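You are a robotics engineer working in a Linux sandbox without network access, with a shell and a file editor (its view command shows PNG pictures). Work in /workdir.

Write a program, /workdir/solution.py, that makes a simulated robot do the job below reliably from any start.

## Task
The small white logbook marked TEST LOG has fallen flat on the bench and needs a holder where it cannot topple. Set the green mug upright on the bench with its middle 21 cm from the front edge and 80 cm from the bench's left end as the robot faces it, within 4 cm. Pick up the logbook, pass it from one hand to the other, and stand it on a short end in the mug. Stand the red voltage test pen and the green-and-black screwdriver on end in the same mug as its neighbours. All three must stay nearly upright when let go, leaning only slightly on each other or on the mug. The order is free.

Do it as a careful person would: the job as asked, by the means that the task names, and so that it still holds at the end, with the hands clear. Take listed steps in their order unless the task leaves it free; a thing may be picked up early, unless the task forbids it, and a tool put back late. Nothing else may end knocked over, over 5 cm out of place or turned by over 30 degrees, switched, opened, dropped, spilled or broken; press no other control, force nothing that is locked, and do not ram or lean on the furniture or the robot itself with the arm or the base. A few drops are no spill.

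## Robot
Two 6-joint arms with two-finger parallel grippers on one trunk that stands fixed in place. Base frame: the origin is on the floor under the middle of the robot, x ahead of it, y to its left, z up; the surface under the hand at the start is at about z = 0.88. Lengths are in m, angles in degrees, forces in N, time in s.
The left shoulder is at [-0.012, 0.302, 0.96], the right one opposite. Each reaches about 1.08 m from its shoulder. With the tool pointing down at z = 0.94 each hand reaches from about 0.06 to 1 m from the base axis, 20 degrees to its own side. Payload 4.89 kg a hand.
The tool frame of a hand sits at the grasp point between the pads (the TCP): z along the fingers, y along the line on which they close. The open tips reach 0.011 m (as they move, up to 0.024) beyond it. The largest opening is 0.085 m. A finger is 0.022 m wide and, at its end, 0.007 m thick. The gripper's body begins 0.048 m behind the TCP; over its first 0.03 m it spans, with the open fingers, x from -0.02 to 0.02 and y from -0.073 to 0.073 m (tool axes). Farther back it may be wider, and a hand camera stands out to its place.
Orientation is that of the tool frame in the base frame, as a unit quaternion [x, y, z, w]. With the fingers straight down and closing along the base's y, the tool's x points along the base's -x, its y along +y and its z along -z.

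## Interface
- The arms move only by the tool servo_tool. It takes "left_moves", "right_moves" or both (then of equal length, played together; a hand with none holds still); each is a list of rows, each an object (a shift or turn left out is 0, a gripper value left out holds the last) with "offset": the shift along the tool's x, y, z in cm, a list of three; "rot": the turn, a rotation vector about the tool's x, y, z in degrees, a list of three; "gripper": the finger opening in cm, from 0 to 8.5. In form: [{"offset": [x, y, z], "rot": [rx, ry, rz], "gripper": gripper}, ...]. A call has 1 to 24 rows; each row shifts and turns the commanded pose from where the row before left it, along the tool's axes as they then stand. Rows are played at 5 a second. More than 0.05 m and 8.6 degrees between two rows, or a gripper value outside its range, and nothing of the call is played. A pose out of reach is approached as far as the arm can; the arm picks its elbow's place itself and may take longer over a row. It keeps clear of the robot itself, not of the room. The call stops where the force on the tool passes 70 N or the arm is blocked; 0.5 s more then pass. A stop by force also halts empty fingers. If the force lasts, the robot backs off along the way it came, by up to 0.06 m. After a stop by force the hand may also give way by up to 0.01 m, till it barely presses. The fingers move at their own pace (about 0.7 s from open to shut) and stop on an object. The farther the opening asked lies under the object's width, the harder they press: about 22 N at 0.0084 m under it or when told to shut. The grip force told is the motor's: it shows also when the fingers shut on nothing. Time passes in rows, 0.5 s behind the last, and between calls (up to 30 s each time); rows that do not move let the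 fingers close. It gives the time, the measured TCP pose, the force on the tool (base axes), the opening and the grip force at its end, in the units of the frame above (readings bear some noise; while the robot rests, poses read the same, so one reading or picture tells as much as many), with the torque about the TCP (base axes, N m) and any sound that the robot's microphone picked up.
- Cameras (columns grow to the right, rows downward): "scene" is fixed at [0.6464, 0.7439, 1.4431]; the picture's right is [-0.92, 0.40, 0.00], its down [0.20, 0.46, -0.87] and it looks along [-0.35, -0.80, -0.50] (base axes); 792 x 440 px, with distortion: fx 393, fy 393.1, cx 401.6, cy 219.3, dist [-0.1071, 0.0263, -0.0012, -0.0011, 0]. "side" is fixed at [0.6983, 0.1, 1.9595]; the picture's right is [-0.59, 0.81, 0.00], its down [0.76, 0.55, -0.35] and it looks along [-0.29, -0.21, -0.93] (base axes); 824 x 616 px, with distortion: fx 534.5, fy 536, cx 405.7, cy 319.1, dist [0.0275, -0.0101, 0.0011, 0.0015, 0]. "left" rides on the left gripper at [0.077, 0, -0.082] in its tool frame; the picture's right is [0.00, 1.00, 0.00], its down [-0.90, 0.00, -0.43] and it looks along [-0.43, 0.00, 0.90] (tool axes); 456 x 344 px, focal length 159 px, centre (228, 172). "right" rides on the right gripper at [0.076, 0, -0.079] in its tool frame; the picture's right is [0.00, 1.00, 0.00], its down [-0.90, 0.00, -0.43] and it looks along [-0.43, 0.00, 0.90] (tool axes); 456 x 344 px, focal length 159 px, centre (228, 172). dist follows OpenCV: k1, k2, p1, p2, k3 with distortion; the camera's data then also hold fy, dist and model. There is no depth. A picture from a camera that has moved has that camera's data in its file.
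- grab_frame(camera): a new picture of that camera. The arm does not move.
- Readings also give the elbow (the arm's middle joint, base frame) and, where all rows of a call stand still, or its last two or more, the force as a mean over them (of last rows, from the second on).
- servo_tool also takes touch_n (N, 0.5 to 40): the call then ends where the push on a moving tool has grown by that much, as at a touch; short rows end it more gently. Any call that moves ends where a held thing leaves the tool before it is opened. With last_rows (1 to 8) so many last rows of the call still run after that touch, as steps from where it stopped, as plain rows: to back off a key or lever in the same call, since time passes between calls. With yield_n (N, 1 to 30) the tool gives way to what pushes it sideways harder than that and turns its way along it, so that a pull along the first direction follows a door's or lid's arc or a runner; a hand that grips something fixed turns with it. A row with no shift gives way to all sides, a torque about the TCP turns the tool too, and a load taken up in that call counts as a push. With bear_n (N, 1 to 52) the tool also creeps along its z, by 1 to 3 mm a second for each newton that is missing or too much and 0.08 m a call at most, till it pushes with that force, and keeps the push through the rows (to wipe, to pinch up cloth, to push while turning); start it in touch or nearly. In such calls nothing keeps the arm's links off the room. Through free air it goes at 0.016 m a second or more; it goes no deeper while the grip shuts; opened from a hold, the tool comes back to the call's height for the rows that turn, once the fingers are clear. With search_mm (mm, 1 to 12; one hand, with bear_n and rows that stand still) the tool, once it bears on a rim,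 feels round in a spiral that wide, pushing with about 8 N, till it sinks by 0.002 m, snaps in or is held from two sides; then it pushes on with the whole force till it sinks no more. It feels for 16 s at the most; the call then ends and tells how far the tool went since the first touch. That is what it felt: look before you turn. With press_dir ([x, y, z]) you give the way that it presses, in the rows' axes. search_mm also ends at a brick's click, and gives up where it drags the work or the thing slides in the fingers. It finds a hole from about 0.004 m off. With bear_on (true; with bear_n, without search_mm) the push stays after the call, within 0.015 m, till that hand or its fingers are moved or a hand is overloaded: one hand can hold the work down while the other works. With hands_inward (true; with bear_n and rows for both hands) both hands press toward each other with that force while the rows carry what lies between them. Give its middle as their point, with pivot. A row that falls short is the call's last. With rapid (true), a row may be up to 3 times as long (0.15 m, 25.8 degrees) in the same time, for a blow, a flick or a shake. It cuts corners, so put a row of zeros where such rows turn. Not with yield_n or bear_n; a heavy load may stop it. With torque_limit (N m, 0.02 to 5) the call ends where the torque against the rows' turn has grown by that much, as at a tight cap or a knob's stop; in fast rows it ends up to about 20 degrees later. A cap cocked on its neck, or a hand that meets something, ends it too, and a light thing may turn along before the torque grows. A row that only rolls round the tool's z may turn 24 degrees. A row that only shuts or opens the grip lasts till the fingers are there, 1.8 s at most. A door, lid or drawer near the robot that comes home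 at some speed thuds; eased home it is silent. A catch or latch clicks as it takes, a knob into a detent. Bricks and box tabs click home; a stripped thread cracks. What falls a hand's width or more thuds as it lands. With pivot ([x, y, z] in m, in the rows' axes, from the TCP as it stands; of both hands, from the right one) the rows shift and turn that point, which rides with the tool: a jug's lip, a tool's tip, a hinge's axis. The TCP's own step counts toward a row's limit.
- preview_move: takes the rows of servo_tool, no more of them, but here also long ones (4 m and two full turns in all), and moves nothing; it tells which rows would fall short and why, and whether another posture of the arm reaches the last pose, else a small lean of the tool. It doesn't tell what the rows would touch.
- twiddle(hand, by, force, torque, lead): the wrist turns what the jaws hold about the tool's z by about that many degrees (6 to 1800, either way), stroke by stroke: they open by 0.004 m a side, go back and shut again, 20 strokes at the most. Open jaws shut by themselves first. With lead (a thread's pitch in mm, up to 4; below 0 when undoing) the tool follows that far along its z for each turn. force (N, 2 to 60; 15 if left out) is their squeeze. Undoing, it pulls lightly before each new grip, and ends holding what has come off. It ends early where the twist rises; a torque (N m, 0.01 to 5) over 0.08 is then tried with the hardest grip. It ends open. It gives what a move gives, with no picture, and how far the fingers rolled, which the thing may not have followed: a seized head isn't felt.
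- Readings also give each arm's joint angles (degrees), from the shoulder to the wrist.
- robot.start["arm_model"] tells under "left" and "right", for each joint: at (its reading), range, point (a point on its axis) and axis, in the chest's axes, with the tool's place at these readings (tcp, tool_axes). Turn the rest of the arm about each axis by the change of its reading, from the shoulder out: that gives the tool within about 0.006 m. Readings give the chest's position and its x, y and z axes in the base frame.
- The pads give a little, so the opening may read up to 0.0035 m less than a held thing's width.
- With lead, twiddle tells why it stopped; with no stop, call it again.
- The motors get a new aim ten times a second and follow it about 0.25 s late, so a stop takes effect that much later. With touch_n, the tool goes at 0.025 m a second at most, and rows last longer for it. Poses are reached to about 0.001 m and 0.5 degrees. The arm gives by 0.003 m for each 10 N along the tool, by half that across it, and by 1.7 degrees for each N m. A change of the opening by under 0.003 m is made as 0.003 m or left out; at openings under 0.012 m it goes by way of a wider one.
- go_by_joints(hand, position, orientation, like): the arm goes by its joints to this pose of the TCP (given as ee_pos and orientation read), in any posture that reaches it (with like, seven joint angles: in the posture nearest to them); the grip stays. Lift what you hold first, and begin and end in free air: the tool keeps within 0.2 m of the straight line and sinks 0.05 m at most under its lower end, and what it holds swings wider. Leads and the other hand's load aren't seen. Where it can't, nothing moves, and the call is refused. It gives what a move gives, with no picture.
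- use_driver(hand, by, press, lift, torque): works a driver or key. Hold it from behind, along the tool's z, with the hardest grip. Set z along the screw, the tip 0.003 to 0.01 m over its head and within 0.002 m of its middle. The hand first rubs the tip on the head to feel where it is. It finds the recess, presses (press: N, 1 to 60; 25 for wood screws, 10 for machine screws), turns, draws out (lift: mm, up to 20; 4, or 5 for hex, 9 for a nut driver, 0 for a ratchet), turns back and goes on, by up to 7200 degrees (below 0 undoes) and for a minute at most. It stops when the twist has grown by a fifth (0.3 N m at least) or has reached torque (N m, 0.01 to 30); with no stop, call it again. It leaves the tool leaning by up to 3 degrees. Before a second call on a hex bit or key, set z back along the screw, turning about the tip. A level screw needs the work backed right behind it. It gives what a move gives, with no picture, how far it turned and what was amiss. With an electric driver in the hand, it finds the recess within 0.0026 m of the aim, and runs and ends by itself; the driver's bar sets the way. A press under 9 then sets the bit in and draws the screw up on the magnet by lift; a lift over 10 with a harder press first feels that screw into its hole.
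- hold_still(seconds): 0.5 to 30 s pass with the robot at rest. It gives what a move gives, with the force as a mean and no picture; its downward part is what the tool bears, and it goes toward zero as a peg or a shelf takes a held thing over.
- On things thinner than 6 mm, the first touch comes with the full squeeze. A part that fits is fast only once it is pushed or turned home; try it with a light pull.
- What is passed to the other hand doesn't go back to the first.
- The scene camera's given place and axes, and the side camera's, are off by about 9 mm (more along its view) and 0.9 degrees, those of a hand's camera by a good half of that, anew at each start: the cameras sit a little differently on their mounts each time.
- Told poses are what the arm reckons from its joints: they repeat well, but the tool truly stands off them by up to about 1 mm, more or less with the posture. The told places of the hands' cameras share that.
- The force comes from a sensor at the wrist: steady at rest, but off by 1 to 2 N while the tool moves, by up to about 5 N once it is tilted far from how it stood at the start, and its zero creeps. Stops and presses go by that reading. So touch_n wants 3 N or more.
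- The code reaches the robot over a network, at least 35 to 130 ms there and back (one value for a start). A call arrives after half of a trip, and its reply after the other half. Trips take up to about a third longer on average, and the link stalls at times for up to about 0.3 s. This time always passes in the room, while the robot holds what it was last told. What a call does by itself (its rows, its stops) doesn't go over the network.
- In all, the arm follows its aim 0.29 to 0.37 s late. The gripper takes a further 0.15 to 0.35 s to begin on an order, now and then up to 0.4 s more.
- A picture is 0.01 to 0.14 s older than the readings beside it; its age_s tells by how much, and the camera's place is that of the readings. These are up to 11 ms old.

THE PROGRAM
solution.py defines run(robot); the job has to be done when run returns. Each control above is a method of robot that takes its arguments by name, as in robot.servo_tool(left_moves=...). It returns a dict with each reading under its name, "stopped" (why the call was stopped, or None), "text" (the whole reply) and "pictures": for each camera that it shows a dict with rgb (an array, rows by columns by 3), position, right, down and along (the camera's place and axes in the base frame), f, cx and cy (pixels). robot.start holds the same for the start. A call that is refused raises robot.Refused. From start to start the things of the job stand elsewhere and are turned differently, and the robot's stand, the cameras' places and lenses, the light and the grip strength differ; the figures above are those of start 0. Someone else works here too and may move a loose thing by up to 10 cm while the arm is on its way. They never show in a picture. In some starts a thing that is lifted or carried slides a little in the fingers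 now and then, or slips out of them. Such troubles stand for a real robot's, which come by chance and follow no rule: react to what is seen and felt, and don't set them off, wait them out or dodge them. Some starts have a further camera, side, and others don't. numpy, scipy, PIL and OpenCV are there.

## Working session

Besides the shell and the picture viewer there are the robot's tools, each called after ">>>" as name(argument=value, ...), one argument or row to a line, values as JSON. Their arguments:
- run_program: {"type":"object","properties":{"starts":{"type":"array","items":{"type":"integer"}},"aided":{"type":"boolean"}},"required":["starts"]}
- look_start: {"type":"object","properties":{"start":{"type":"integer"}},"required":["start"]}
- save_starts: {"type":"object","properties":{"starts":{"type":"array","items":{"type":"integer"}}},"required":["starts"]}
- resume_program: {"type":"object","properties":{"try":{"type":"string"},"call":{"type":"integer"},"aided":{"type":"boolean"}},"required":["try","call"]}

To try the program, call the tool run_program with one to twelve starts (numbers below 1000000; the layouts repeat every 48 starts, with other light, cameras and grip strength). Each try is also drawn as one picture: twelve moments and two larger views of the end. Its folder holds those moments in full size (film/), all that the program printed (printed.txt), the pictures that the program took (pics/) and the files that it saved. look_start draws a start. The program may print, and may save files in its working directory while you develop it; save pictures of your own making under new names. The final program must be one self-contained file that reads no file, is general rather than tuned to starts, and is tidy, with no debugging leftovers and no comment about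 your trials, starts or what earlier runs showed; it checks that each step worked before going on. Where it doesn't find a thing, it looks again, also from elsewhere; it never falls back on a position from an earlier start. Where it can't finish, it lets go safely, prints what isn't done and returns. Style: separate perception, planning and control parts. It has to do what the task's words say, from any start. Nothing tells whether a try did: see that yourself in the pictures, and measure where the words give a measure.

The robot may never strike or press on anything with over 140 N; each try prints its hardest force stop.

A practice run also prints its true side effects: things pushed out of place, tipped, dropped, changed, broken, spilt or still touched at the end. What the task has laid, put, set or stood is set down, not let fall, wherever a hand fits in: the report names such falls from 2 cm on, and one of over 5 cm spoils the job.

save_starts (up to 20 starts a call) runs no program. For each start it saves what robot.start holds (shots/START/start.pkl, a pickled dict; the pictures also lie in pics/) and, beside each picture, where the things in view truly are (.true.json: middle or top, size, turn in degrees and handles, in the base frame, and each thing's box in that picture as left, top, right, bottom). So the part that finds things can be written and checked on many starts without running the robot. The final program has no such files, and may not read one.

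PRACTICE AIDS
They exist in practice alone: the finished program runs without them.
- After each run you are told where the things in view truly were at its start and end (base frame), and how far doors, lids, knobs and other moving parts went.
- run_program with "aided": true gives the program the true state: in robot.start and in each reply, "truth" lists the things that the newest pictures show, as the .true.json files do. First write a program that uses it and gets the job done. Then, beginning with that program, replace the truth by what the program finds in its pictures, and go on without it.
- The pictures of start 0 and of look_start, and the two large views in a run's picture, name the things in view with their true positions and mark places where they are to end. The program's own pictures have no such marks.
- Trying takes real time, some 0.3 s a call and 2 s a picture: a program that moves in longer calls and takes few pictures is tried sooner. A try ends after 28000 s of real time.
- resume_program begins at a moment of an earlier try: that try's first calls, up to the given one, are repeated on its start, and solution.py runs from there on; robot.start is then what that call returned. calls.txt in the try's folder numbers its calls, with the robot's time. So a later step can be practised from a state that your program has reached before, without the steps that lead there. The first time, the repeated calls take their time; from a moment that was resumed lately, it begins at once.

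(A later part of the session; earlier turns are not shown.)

```bash
cd /workdir; cat > dev_list.py <<'E'
import pickle,json,glob,os,numpy as np
for i in sorted(int(x) for x in os.listdir('shots')):
    s=pickle.load(open(f'shots/{i}/start.pkl','rb'))
    T={}
    for f in glob.glob(f'shots/{i}/pics/*.true.json'):
        for t in json.load(open(f))['things']: T[t['name']]=t
    print(i,list(s['pictures']),'L',s['left_ee_pos'],'R',s['right_ee_pos'],'scene',s['pictures']['scene']['position'],'chest',s['chest position'])
    for n in ['repair bench top','mug','fire test logbook','voltage test pen','cross screwdriver']:
        t=T.get(n)
        if t: print('    ',n,t.get('centre',t.get('top')),t['size'],t['yaw'],t.get('handles',''))
        else: print('    ',n,'MISSING')
E
python3 dev_list.py
```

```text
0 ['scene', 'right', 'left', 'side'] L [0.382, 0.0655, 1.234] R [0.5375, -0.341, 1.196] scene [0.6464 0.7439 1.4431] chest [0.0001, -0.0001, 0.9599]
     repair bench top [0.73, -0.05, 0.88] [1.72, 0.7] -90.0 
     mug [0.441, -0.455, 0.927] [0.116, 0.078, 0.095] -38.0 [[0.483, -0.488, 0.935]]
     fire test logbook [0.45, 0.212, 0.886] [0.14, 0.06, 0.012] 81.0 
     voltage test pen [0.579, 0.325, 0.888] [0.135, 0.02, 0.017] 164.0 
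     cross screwdriver [0.443, -0.239, 0.895] [0.204, 0.034, 0.031] 26.0 [[0.392, -0.264, 0.895]]
1 ['scene', 'right', 'left', 'side'] L [0.5192, 0.2111, 1.2132] R [0.3739, -0.1037, 1.2504] scene [ 1.0203 -0.6226  1.3352] chest [-0.0, 0.0001, 0.9599]
     repair bench top [0.78, -0.05, 0.88] [1.72, 0.7] -90.0 
     mug [0.503, -0.262, 0.927] [0.116, 0.078, 0.095] -175.0 [[0.45, -0.266, 0.935]]
     fire test logbook [0.584, 0.335, 0.886] [0.14, 0.06, 0.012] 59.0 
     voltage test pen [0.781, 0.253, 0.888] [0.135, 0.02, 0.017] 60.0 
     cross screwdriver [0.441, 0.066, 0.895] [0.204, 0.034, 0.031] 114.0 [[0.464, 0.015, 0.895]]
2 ['scene', 'right', 'left', 'side'] L [0.3613, 0.1439, 1.2692] R [0.4538, -0.1376, 1.2147] scene [ 0.7786 -0.6963  1.3821] chest [0.0, -0.0, 0.96]
     repair bench top [0.73, -0.05, 0.88] [1.72, 0.7] -90.0 
     mug [0.52, -0.261, 0.927] [0.116, 0.078, 0.095] 95.0 [[0.515, -0.208, 0.935]]
     fire test logbook [0.479, 0.457, 0.886] [0.14, 0.06, 0.012] 129.0 
     voltage test pen [0.601, 0.285, 0.888] [0.135, 0.02, 0.017] -152.0 
     cross screwdriver [0.518, -0.067, 0.895] [0.204, 0.034, 0.031] -165.0 [[0.573, -0.052, 0.895]]
3 ['scene', 'right', 'left', 'side'] L [0.3537, 0.1597, 1.2817] R [0.5181, -0.2139, 1.2033] scene [0.7631 0.736  1.3932] chest [0.0, -0.0, 0.9601]
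     repair bench top [0.68, 0.0, 0.88] [1.72, 0.7] -90.0 
     mug [0.411, -0.317, 0.927] [0.116, 0.078, 0.095] 177.0 [[0.358, -0.315, 0.935]]
     fire test logbook [0.469, 0.371, 0.886] [0.14, 0.06, 0.012] 174.0 
     voltage test pen [0.503, 0.208, 0.888] [0.135, 0.02, 0.017] -20.0 
     cross screwdriver [0.367, 0.154, 0.895] [0.204, 0.034, 0.031] -75.0 [[0.352, 0.208, 0.895]]
4 ['scene', 'right', 'left', 'side'] L [0.4507, 0.149, 1.1979] R [0.4028, -0.2493, 1.2771] scene [1.2191 0.188  1.3437] chest [-0.0001, 0.0002, 0.96]
     repair bench top [0.68, -0.1, 0.88] [1.72, 0.7] -90.0 
     mug [0.541, -0.189, 0.927] [0.116, 0.078, 0.095] 99.0 [[0.533, -0.136, 0.935]]
     fire test logbook [0.572, 0.288, 0.886] [0.14, 0.06, 0.012] -125.0 
     voltage test pen [0.358, 0.221, 0.888] [0.135, 0.02, 0.017] 121.0 
     cross screwdriver [0.387, -0.319, 0.895] [0.204, 0.034, 0.031] -87.0 [[0.384, -0.262, 0.895]]
5 ['scene', 'right', 'left', 'side'] L [0.459, 0.1196, 1.2054] R [0.5115, -0.3999, 1.2277] scene [ 0.7203 -1.0795  1.2468] chest [-0.0002, -0.0, 0.96]
     repair bench top [0.73, -0.1, 0.88] [1.72, 0.7] -90.0 
     mug [0.572, -0.546, 0.927] [0.116, 0.078, 0.095] 36.0 [[0.615, -0.514, 0.935]]
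     fire test logbook [0.4, 0.238, 0.886] [0.14, 0.06, 0.012] -106.0 
     voltage test pen [0.686, 0.308, 0.888] [0.135, 0.02, 0.017] -107.0 
     cross screwdriver [0.485, -0.213, 0.895] [0.204, 0.034, 0.031] 154.0 [[0.536, -0.237, 0.895]]
6 ['scene', 'right', 'left', 'side'] L [0.4969, 0.4864, 1.2117] R [0.3872, 0.0179, 1.2373] scene [ 0.6219 -0.5472  1.2783] chest [-0.0001, -0.0, 0.9601]
     repair bench top [0.68, 0.0, 0.88] [1.72, 0.7] -90.0 
     mug [0.502, -0.013, 0.927] [0.116, 0.078, 0.095] 161.0 [[0.451, 0.004, 0.935]]
     fire test logbook [0.46, 0.414, 0.886] [0.14, 0.06, 0.012] -109.0 
     voltage test pen [0.417, 0.584, 0.888] [0.135, 0.02, 0.017] 142.0 
     cross screwdriver [0.337, 0.075, 0.895] [0.204, 0.034, 0.031] -99.0 [[0.346, 0.131, 0.895]]
7 ['scene', 'right', 'left', 'side'] L [0.3611, 0.1414, 1.2924] R [0.4437, -0.1683, 1.2198] scene [ 0.9445 -0.7451  1.3543] chest [-0.0, -0.0, 0.9599]
     repair bench top [0.78, 0.0, 0.88] [1.72, 0.7] -90.0 
     mug [0.536, -0.351, 0.927] [0.116, 0.078, 0.095] -79.0 [[0.546, -0.403, 0.935]]
     fire test logbook [0.659, 0.393, 0.886] [0.14, 0.06, 0.012] 179.0 
     voltage test pen [0.603, 0.277, 0.888] [0.135, 0.02, 0.017] -104.0 
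     cross screwdriver [0.432, 0.105, 0.895] [0.204, 0.034, 0.031] 96.0 [[0.438, 0.049, 0.895]]
8 ['scene', 'right', 'left', 'side'] L [0.3732, 0.1044, 1.2613] R [0.4525, -0.3308, 1.2743] scene [-0.1122 -1.2083  1.5039] chest [0.0, -0.0, 0.96]
     repair bench top [0.68, -0.05, 0.88] [1.72, 0.7] -90.0 
     mug [0.421, -0.503, 0.927] [0.116, 0.078, 0.095] -156.0 [[0.372, -0.525, 0.935]]
     fire test logbook [0.443, 0.436, 0.886] [0.14, 0.06, 0.012] -166.0 
     voltage test pen [0.65, 0.307, 0.888] [0.135, 0.02, 0.017] 71.0 
     cross screwdriver [0.518, -0.256, 0.895] [0.204, 0.034, 0.031] 163.0 [[0.572, -0.272, 0.895]]
9 ['scene', 'right', 'left', 'side'] L [0.3885, 0.0189, 1.2699] R [0.4363, -0.3518, 1.2452] scene [0.3834 0.8036 1.4529] chest [0.0001, 0.0001, 0.96]
     repair bench top [0.68, -0.1, 0.88] [1.72, 0.7] -90.0 
     mug [0.467, -0.508, 0.927] [0.116, 0.078, 0.095] -138.0 [[0.427, -0.544, 0.935]]
     fire test logbook [0.374, 0.142, 0.886] [0.14, 0.06, 0.012] -98.0 
     voltage test pen [0.438, 0.349, 0.888] [0.135, 0.02, 0.017] 12.0 
     cross screwdriver [0.334, -0.173, 0.895] [0.204, 0.034, 0.031] 81.0 [[0.325, -0.229, 0.895]]
10 ['scene', 'right', 'left', 'side'] L [0.4155, 0.2272, 1.2527] R [0.3726, -0.1085, 1.2373] scene [ 1.1141 -0.4457  1.361 ] chest [-0.0, -0.0001, 0.96]
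     repair bench top [0.78, 0.0, 0.88] [1.72, 0.7] -90.0 
     mug [0.495, -0.216, 0.927] [0.116, 0.078, 0.095] -56.0 [[0.526, -0.26, 0.935]]
     fire test logbook [0.479, 0.437, 0.886] [0.14, 0.06, 0.012] -105.0 
     voltage test pen [0.624, 0.296, 0.888] [0.135, 0.02, 0.017] -160.0 
     cross screwdriver [0.483, 0.131, 0.895] [0.204, 0.034, 0.031] -84.0 [[0.477, 0.187, 0.895]]
11 ['scene', 'right', 'left', 'side'] L [0.4955, 0.3665, 1.2527] R [0.4533, -0.1384, 1.2239] scene [ 0.8262 -0.6285  1.4283] chest [0.0001, -0.0, 0.9598]
     repair bench top [0.78, -0.05, 0.88] [1.72, 0.7] -90.0 
     mug [0.646, -0.199, 0.927] [0.116, 0.078, 0.095] -170.0 [[0.594, -0.208, 0.935]]
     fire test logbook [0.492, 0.395, 0.886] [0.14, 0.06, 0.012] -124.0 
     voltage test pen [0.658, 0.392, 0.888] [0.135, 0.02, 0.017] 8.0 
     cross screwdriver [0.451, 0.16, 0.895] [0.204, 0.034, 0.031] 105.0 [[0.465, 0.105, 0.895]]
12 ['scene', 'right', 'left', 'side'] L [0.4382, 0.1817, 1.264] R [0.5081, -0.2371, 1.2086] scene [ 0.0655 -0.8801  1.4547] chest [0.0, -0.0, 0.96]
     repair bench top [0.73, -0.1, 0.88] [1.72, 0.7] -90.0 
     mug [0.5, -0.456, 0.927] [0.116, 0.078, 0.095] -118.0 [[0.475, -0.503, 0.935]]
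     fire test logbook [0.407, 0.493, 0.886] [0.14, 0.06, 0.012] -102.0 
     voltage test pen [0.597, 0.464, 0.888] [0.135, 0.02, 0.017] 77.0 
     cross screwdriver [0.429, -0.207, 0.895] [0.204, 0.034, 0.031] -77.0 [[0.416, -0.152, 0.895]]
13 ['scene', 'right', 'left', 'side'] L [0.468, 0.3087, 1.2521] R [0.3733, -0.1068, 1.2554] scene [ 0.387  -0.7099  1.3714] chest [0.0001, 0.0, 0.9601]
     repair bench top [0.73, 0.0, 0.88] [1.72, 0.7] -90.0 
     mug [0.381, -0.172, 0.927] [0.116, 0.078, 0.095] -90.0 [[0.381, -0.226, 0.935]]
     fire test logbook [0.52, 0.542, 0.886] [0.14, 0.06, 0.012] -136.0 
     voltage test pen [0.584, 0.26, 0.888] [0.135, 0.02, 0.017] -30.0 
     cross screwdriver [0.43, -0.018, 0.895] [0.204, 0.034, 0.031] 16.0 [[0.376, -0.034, 0.895]]
14 ['scene', 'right', 'left', 'side'] L [0.4455, 0.1626, 1.2413] R [0.4829, -0.2844, 1.2359] scene [-0.115  -1.0925  1.5142] chest [-0.0001, -0.0001, 0.9601]
     repair bench top [0.73, -0.05, 0.88] [1.72, 0.7] -90.0 
     mug [0.406, -0.334, 0.927] [0.116, 0.078, 0.095] 70.0 [[0.424, -0.284, 0.935]]
     fire test logbook [0.49, 0.191, 0.886] [0.14, 0.06, 0.012] -165.0 
     voltage test pen [0.557, 0.383, 0.888] [0.135, 0.02, 0.017] 103.0 
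     cross screwdriver [0.424, -0.092, 0.895] [0.204, 0.034, 0.031] -10.0 [[0.368, -0.083, 0.895]]
15 ['scene', 'right', 'left', 'side'] L [0.4984, 0.2569, 1.233] R [0.5175, -0.2159, 1.1989] scene [ 1.0683 -0.5546  1.2791] chest [-0.0002, -0.0, 0.9601]
     repair bench top [0.73, -0.1, 0.88] [1.72, 0.7] -90.0 
     mug [0.53, -0.175, 0.927] [0.116, 0.078, 0.095] 166.0 [[0.478, -0.161, 0.935]]
     fire test logbook [0.484, 0.195, 0.886] [0.14, 0.06, 0.012] 129.0 
     voltage test pen [0.6, 0.331, 0.888] [0.135, 0.02, 0.017] -180.0 
     cross screwdriver [0.378, -0.221, 0.895] [0.204, 0.034, 0.031] -83.0 [[0.371, -0.165, 0.895]]
16 ['scene', 'right', 'left', 'side'] L [0.4096, 0.3835, 1.2322] R [0.3857, -0.0396, 1.1898] scene [1.0662 0.7969 1.2924] chest [0.0, -0.0, 0.96]
     repair bench top [0.73, 0.0, 0.88] [1.72, 0.7] -90.0 
     mug [0.608, 0.067, 0.927] [0.116, 0.078, 0.095] -63.0 [[0.633, 0.019, 0.935]]
     fire test logbook [0.443, 0.326, 0.886] [0.14, 0.06, 0.012] 166.0 
     voltage test pen [0.556, 0.558, 0.888] [0.135, 0.02, 0.017] -34.0 
     cross screwdriver [0.474, -0.096, 0.895] [0.204, 0.034, 0.031] 173.0 [[0.53, -0.103, 0.895]]
17 ['scene', 'right', 'left', 'side'] L [0.4511, 0.1442, 1.2387] R [0.3551, -0.1565, 1.2807] scene [ 0.7855 -0.8054  1.4237] chest [-0.0001, 0.0001, 0.9601]
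     repair bench top [0.73, -0.1, 0.88] [1.72, 0.7] -90.0 
     mug [0.612, -0.347, 0.927] [0.116, 0.078, 0.095] -41.0 [[0.652, -0.382, 0.935]]
     fire test logbook [0.399, 0.279, 0.886] [0.14, 0.06, 0.012] 108.0 
     voltage test pen [0.63, 0.242, 0.888] [0.135, 0.02, 0.017] -101.0 
     cross screwdriver [0.447, -0.183, 0.895] [0.204, 0.034, 0.031] 73.0 [[0.43, -0.237, 0.895]]
18 ['scene', 'right', 'left', 'side'] L [0.3784, 0.0861, 1.2779] R [0.4581, -0.3233, 1.2512] scene [ 0.8955 -0.754   1.4286] chest [0.0002, 0.0, 0.9601]
     repair bench top [0.68, -0.1, 0.88] [1.72, 0.7] -90.0 
     mug [0.375, -0.423, 0.927] [0.116, 0.078, 0.095] -106.0 [[0.361, -0.475, 0.935]]
     fire test logbook [0.49, 0.194, 0.886] [0.14, 0.06, 0.012] -126.0 
     voltage test pen [0.635, 0.154, 0.888] [0.135, 0.02, 0.017] 76.0 
     cross screwdriver [0.515, -0.222, 0.895] [0.204, 0.034, 0.031] 150.0 [[0.564, -0.25, 0.895]]
19 ['scene', 'right', 'left', 'side'] L [0.528, 0.3907, 1.2291] R [0.3862, -0.0365, 1.212] scene [0.8834 0.8688 1.3911] chest [0.0001, 0.0001, 0.96]
     repair bench top [0.73, -0.05, 0.88] [1.72, 0.7] -90.0 
     mug [0.596, -0.001, 0.927] [0.116, 0.078, 0.095] 102.0 [[0.585, 0.051, 0.935]]
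     fire test logbook [0.454, 0.511, 0.886] [0.14, 0.06, 0.012] 93.0 
     voltage test pen [0.538, 0.365, 0.888] [0.135, 0.02, 0.017] -13.0 
     cross screwdriver [0.411, 0.061, 0.895] [0.204, 0.034, 0.031] 93.0 [[0.414, 0.005, 0.895]]
20 ['scene', 'right', 'left', 'side'] L [0.4441, 0.1646, 1.2161] R [0.4889, -0.2739, 1.2063] scene [ 0.0249 -0.8807  1.3453] chest [-0.0002, -0.0001, 0.9601]
     repair bench top [0.73, -0.05, 0.88] [1.72, 0.7] -90.0 
     mug [0.436, -0.459, 0.927] [0.116, 0.078, 0.095] 82.0 [[0.444, -0.406, 0.935]]
     fire test logbook [0.462, 0.278, 0.886] [0.14, 0.06, 0.012] -108.0 
     voltage test pen [0.605, 0.232, 0.888] [0.135, 0.02, 0.017] -113.0 
     cross screwdriver [0.436, 0.014, 0.895] [0.204, 0.034, 0.031] -106.0 [[0.451, 0.068, 0.895]]
21 ['scene', 'right', 'left', 'side'] L [0.455, 0.1334, 1.1888] R [0.3513, -0.165, 1.2899] scene [ 1.2249 -0.0418  1.3454] chest [-0.0001, 0.0001, 0.96]
     repair bench top [0.68, -0.05, 0.88] [1.72, 0.7] -90.0 
     mug [0.518, -0.348, 0.927] [0.116, 0.078, 0.095] 120.0 [[0.491, -0.301, 0.935]]
     fire test logbook [0.37, 0.295, 0.886] [0.14, 0.06, 0.012] 71.0 
     voltage test pen [0.511, 0.26, 0.888] [0.135, 0.02, 0.017] -91.0 
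     cross screwdriver [0.454, -0.155, 0.895] [0.204, 0.034, 0.031] 169.0 [[0.509, -0.166, 0.895]]
22 ['scene', 'right', 'left', 'side'] L [0.4539, 0.1362, 1.2173] R [0.5076, -0.3297, 1.2318] scene [ 1.2312 -0.3512  1.3456] chest [-0.0, -0.0, 0.96]
     repair bench top [0.73, -0.1, 0.88] [1.72, 0.7] -90.0 
     mug [0.585, -0.338, 0.927] [0.116, 0.078, 0.095] -16.0 [[0.637, -0.352, 0.935]]
     fire test logbook [0.403, 0.087, 0.886] [0.14, 0.06, 0.012] 113.0 
     voltage test pen [0.684, 0.237, 0.888] [0.135, 0.02, 0.017] 60.0 
     cross screwdriver [0.485, -0.166, 0.895] [0.204, 0.034, 0.031] -131.0 [[0.522, -0.123, 0.895]]
23 ['scene', 'right', 'left', 'side'] L [0.446, 0.1608, 1.2498] R [0.4643, -0.3138, 1.224] scene [ 0.1004 -0.8023  1.4017] chest [0.0001, 0.0, 0.96]
     repair bench top [0.78, -0.05, 0.88] [1.72, 0.7] -90.0 
     mug [0.509, -0.392, 0.927] [0.116, 0.078, 0.095] 20.0 [[0.559, -0.374, 0.935]]
     fire test logbook [0.487, 0.328, 0.886] [0.14, 0.06, 0.012] 180.0 
     voltage test pen [0.68, 0.318, 0.888] [0.135, 0.02, 0.017] 32.0 
     cross screwdriver [0.642, -0.223, 0.895] [0.204, 0.034, 0.031] 134.0 [[0.681, -0.264, 0.895]]
24 ['scene', 'right', 'left', 'side'] L [0.4603, 0.1148, 1.2112] R [0.4991, -0.2552, 1.2265] scene [ 0.0952 -0.9041  1.4236] chest [-0.0002, 0.0001, 0.9601]
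     repair bench top [0.78, -0.05, 0.88] [1.72, 0.7] -90.0 
     mug [0.51, -0.508, 0.927] [0.116, 0.078, 0.095] 156.0 [[0.461, -0.486, 0.935]]
     fire test logbook [0.521, 0.373, 0.886] [0.14, 0.06, 0.012] 135.0 
     voltage test pen [0.624, 0.187, 0.888] [0.135, 0.02, 0.017] 164.0 
     cross screwdriver [0.562, -0.129, 0.895] [0.204, 0.034, 0.031] 138.0 [[0.604, -0.167, 0.895]]
25 ['scene', 'right', 'left', 'side'] L [0.4537, 0.1369, 1.2321] R [0.5163, -0.2199, 1.1993] scene [0.2081 0.808  1.4408] chest [0.0002, 0.0, 0.9599]
     repair bench top [0.73, -0.05, 0.88] [1.72, 0.7] -90.0 
     mug [0.443, -0.363, 0.927] [0.116, 0.078, 0.095] -166.0 [[0.391, -0.376, 0.935]]
     fire test logbook [0.511, 0.286, 0.886] [0.14, 0.06, 0.012] -26.0 
     voltage test pen [0.611, 0.376, 0.888] [0.135, 0.02, 0.017] 173.0 
     cross screwdriver [0.527, -0.116, 0.895] [0.204, 0.034, 0.031] -3.0 [[0.471, -0.113, 0.895]]
26 ['scene', 'right', 'left', 'side'] L [0.4497, 0.1513, 1.2194] R [0.4129, -0.2335, 1.2877] scene [ 0.1533 -1.0026  1.329 ] chest [0.0001, -0.0, 0.96]
     repair bench top [0.68, -0.1, 0.88] [1.72, 0.7] -90.0 
     mug [0.478, -0.484, 0.927] [0.116, 0.078, 0.095] 56.0 [[0.508, -0.44, 0.935]]
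     fire test logbook [0.422, 0.314, 0.886] [0.14, 0.06, 0.012] -37.0 
     voltage test pen [0.584, 0.357, 0.888] [0.135, 0.02, 0.017] -51.0 
     cross screwdriver [0.354, -0.047, 0.895] [0.204, 0.034, 0.031] -101.0 [[0.365, 0.008, 0.895]]
27 ['scene', 'right', 'left', 'side'] L [0.4348, 0.1874, 1.2607] R [0.4181, -0.2235, 1.279] scene [1.151  0.4422 1.4558] chest [0.0001, -0.0001, 0.96]
     repair bench top [0.78, -0.05, 0.88] [1.72, 0.7] -90.0 
     mug [0.557, -0.358, 0.927] [0.116, 0.078, 0.095] 31.0 [[0.603, -0.33, 0.935]]
     fire test logbook [0.551, 0.324, 0.886] [0.14, 0.06, 0.012] -102.0 
     voltage test pen [0.579, 0.204, 0.888] [0.135, 0.02, 0.017] 161.0 
     cross screwdriver [0.524, -0.149, 0.895] [0.204, 0.034, 0.031] 159.0 [[0.577, -0.169, 0.895]]
28 ['scene', 'right', 'left', 'side'] L [0.4879, 0.2749, 1.1986] R [0.3831, -0.0634, 1.2759] scene [0.9386 0.7622 1.2814] chest [-0.0001, -0.0, 0.96]
     repair bench top [0.78, -0.1, 0.88] [1.72, 0.7] -90.0 
     mug [0.605, -0.099, 0.927] [0.116, 0.078, 0.095] -87.0 [[0.607, -0.152, 0.935]]
     fire test logbook [0.446, 0.342, 0.886] [0.14, 0.06, 0.012] -111.0 
     voltage test pen [0.678, 0.31, 0.888] [0.135, 0.02, 0.017] -94.0 
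     cross screwdriver [0.604, 0.108, 0.895] [0.204, 0.034, 0.031] 172.0 [[0.66, 0.1, 0.895]]
29 ['scene', 'right', 'left', 'side'] L [0.4316, 0.1966, 1.2364] R [0.4487, -0.1554, 1.222] scene [1.0335 0.6029 1.3004] chest [-0.0, -0.0002, 0.96]
     repair bench top [0.73, -0.05, 0.88] [1.72, 0.7] -90.0 
     mug [0.553, -0.123, 0.927] [0.116, 0.078, 0.095] 175.0 [[0.5, -0.118, 0.935]]
     fire test logbook [0.499, 0.351, 0.886] [0.14, 0.06, 0.012] 2.0 
     voltage test pen [0.666, 0.286, 0.888] [0.135, 0.02, 0.017] 126.0 
     cross screwdriver [0.429, -0.138, 0.895] [0.204, 0.034, 0.031] 102.0 [[0.441, -0.193, 0.895]]
30 ['scene', 'right', 'left', 'side'] L [0.3563, 0.1539, 1.2728] R [0.377, -0.0919, 1.2746] scene [1.2003 0.3892 1.4099] chest [-0.0002, 0.0001, 0.96]
     repair bench top [0.73, -0.05, 0.88] [1.72, 0.7] -90.0 
     mug [0.595, -0.292, 0.927] [0.116, 0.078, 0.095] -2.0 [[0.648, -0.294, 0.935]]
     fire test logbook [0.412, 0.395, 0.886] [0.14, 0.06, 0.012] 5.0 
     voltage test pen [0.64, 0.339, 0.888] [0.135, 0.02, 0.017] -174.0 
     cross screwdriver [0.426, 0.026, 0.895] [0.204, 0.034, 0.031] -69.0 [[0.406, 0.079, 0.895]]
31 ['scene', 'right', 'left', 'side'] L [0.4521, 0.332, 1.2592] R [0.4519, -0.1464, 1.1946] scene [ 0.8319 -0.6821  1.3875] chest [-0.0001, 0.0001, 0.9601]
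     repair bench top [0.73, 0.0, 0.88] [1.72, 0.7] -90.0 
     mug [0.396, -0.233, 0.927] [0.116, 0.078, 0.095] 172.0 [[0.343, -0.225, 0.935]]
     fire test logbook [0.453, 0.501, 0.886] [0.14, 0.06, 0.012] -62.0 
     voltage test pen [0.622, 0.461, 0.888] [0.135, 0.02, 0.017] 145.0 
     cross screwdriver [0.441, -0.093, 0.895] [0.204, 0.034, 0.031] 17.0 [[0.387, -0.11, 0.895]]
32 ['scene', 'right', 'left', 'side'] L [0.4514, 0.1459, 1.1938] R [0.4923, -0.2668, 1.2031] scene [ 0.6986 -0.9206  1.3106] chest [0.0001, -0.0002, 0.9599]
     repair bench top [0.73, -0.1, 0.88] [1.72, 0.7] -90.0 
     mug [0.408, -0.399, 0.927] [0.116, 0.078, 0.095] 122.0 [[0.379, -0.353, 0.935]]
     fire test logbook [0.484, 0.332, 0.886] [0.14, 0.06, 0.012] 140.0 
     voltage test pen [0.733, 0.302, 0.888] [0.135, 0.02, 0.017] 117.0 
     cross screwdriver [0.609, -0.12, 0.895] [0.204, 0.034, 0.031] -167.0 [[0.664, -0.108, 0.895]]
33 ['scene', 'right', 'left', 'side'] L [0.36, 0.1438, 1.2869] R [0.3566, -0.1526, 1.277] scene [ 0.2088 -0.7481  1.422 ] chest [-0.0001, 0.0001, 0.96]
     repair bench top [0.78, -0.05, 0.88] [1.72, 0.7] -90.0 
     mug [0.499, -0.282, 0.927] [0.116, 0.078, 0.095] 38.0 [[0.542, -0.249, 0.935]]
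     fire test logbook [0.517, 0.384, 0.886] [0.14, 0.06, 0.012] -96.0 
     voltage test pen [0.665, 0.263, 0.888] [0.135, 0.02, 0.017] 156.0 
     cross screwdriver [0.444, 0.034, 0.895] [0.204, 0.034, 0.031] -110.0 [[0.464, 0.087, 0.895]]
34 ['scene', 'right', 'left', 'side'] L [0.456, 0.1309, 1.2233] R [0.4868, -0.2781, 1.2078] scene [1.1752 0.4321 1.4811] chest [-0.0, -0.0001, 0.9601]
     repair bench top [0.73, -0.05, 0.88] [1.72, 0.7] -90.0 
     mug [0.53, -0.395, 0.927] [0.116, 0.078, 0.095] 3.0 [[0.583, -0.392, 0.935]]
     fire test logbook [0.431, 0.156, 0.886] [0.14, 0.06, 0.012] -5.0 
     voltage test pen [0.591, 0.408, 0.888] [0.135, 0.02, 0.017] -116.0 
     cross screwdriver [0.434, -0.057, 0.895] [0.204, 0.034, 0.031] 174.0 [[0.49, -0.063, 0.895]]
35 ['scene', 'right', 'left', 'side'] L [0.5509, 0.2386, 1.1953] R [0.449, -0.1542, 1.247] scene [ 0.9629 -0.5908  1.2302] chest [-0.0001, -0.0001, 0.9601]
     repair bench top [0.73, 0.0, 0.88] [1.72, 0.7] -90.0 
     mug [0.578, -0.218, 0.927] [0.116, 0.078, 0.095] 124.0 [[0.548, -0.173, 0.935]]
     fire test logbook [0.405, 0.136, 0.886] [0.14, 0.06, 0.012] -111.0 
     voltage test pen [0.544, 0.299, 0.888] [0.135, 0.02, 0.017] -62.0 
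     cross screwdriver [0.405, -0.164, 0.895] [0.204, 0.034, 0.031] 85.0 [[0.4, -0.22, 0.895]]
36 ['scene', 'right', 'left', 'side'] L [0.5242, 0.2002, 1.2081] R [0.502, -0.2502, 1.2267] scene [-0.0704 -0.9189  1.3198] chest [-0.0001, -0.0001, 0.96]
     repair bench top [0.73, -0.05, 0.88] [1.72, 0.7] -90.0 
     mug [0.517, -0.507, 0.927] [0.116, 0.078, 0.095] 129.0 [[0.483, -0.466, 0.935]]
     fire test logbook [0.465, 0.244, 0.886] [0.14, 0.06, 0.012] -137.0 
     voltage test pen [0.711, 0.391, 0.888] [0.135, 0.02, 0.017] -53.0 
     cross screwdriver [0.396, -0.06, 0.895] [0.204, 0.034, 0.031] 72.0 [[0.378, -0.114, 0.895]]
37 ['scene', 'right', 'left', 'side'] L [0.4247, 0.2111, 1.2695] R [0.4469, -0.1591, 1.208] scene [ 0.947  -0.5755  1.37  ] chest [0.0, 0.0, 0.9602]
     repair bench top [0.78, -0.05, 0.88] [1.72, 0.7] -90.0 
     mug [0.57, -0.213, 0.927] [0.116, 0.078, 0.095] 90.0 [[0.57, -0.159, 0.935]]
     fire test logbook [0.467, 0.214, 0.886] [0.14, 0.06, 0.012] -74.0 
     voltage test pen [0.618, 0.421, 0.888] [0.135, 0.02, 0.017] -68.0 
     cross screwdriver [0.632, -0.044, 0.895] [0.204, 0.034, 0.031] 175.0 [[0.688, -0.049, 0.895]]
38 ['scene', 'right', 'left', 'side'] L [0.3624, 0.139, 1.2639] R [0.4287, -0.2034, 1.2655] scene [ 0.0031 -0.7349  1.3065] chest [-0.0001, 0.0, 0.9599]
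     repair bench top [0.78, -0.05, 0.88] [1.72, 0.7] -90.0 
     mug [0.469, -0.335, 0.927] [0.116, 0.078, 0.095] 156.0 [[0.42, -0.313, 0.935]]
     fire test logbook [0.501, 0.2, 0.886] [0.14, 0.06, 0.012] -26.0 
     voltage test pen [0.598, 0.358, 0.888] [0.135, 0.02, 0.017] 168.0 
     cross screwdriver [0.569, -0.086, 0.895] [0.204, 0.034, 0.031] -170.0 [[0.625, -0.076, 0.895]]
39 ['scene', 'right', 'left', 'side'] L [0.4416, 0.1719, 1.2602] R [0.5105, -0.2313, 1.228] scene [ 1.0082 -0.5669  1.361 ] chest [0.0, 0.0, 0.9599]
     repair bench top [0.78, -0.05, 0.88] [1.72, 0.7] -90.0 
     mug [0.526, -0.262, 0.927] [0.116, 0.078, 0.095] 90.0 [[0.526, -0.208, 0.935]]
     fire test logbook [0.606, 0.249, 0.886] [0.14, 0.06, 0.012] -161.0 
     voltage test pen [0.583, 0.417, 0.888] [0.135, 0.02, 0.017] 101.0 
     cross screwdriver [0.454, 0.003, 0.895] [0.204, 0.034, 0.031] -71.0 [[0.435, 0.056, 0.895]]
```

```bash
cd /workdir; mkdir -p v; cat > dev_mont.py <<'E'
import sys,cv2,numpy as np
def mont(files,out,cols=3,scale=1.0,labels=None):
    ims=[cv2.imread(f) if isinstance(f,str) else f for f in files]
    h=max(i.shape[0] for i in ims);w=max(i.shape[1] for i in ims)
    rows=(len(ims)+cols-1)//cols
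    M=np.zeros((rows*h,cols*w,3),np.uint8)
    for k,i in enumerate(ims):
        i=i.copy()
        l=labels[k] if labels else (files[k][-28:] if isinstance(files[k],str) else str(k))
        cv2.putText(i,l,(3,12),0,0.4,(0,255,255),1)
        M[k//cols*h:k//cols*h+i.shape[0],k%cols*w:k%cols*w+i.shape[1]]=i
    if scale!=1: M=cv2.resize(M,None,fx=scale,fy=scale,interpolation=cv2.INTER_CUBIC if scale>1 else cv2.INTER_AREA)
    cv2.imwrite(out,M)
if __name__=='__main__':
    mont(sys.argv[4:],sys.argv[1],int(sys.argv[2]),float(sys.argv[3]))
E
python3 dev_mont.py v/a.png 4 1 $(for i in 1 2 3 4 5 6 7 8; do echo shots/$i/pics/000_right.png shots/$i/pics/000_left.png; done)
python3 dev_mont.py v/b.png 2 1 $(for i in 1 2 3 4; do echo shots/$i/pics/000_side.png; done)
python3 dev_mont.py v/c.png 2 1 $(for i in 1 2 4 5 6 8; do echo shots/$i/pics/000_scene.png; done)
```

```text
(no output)
```

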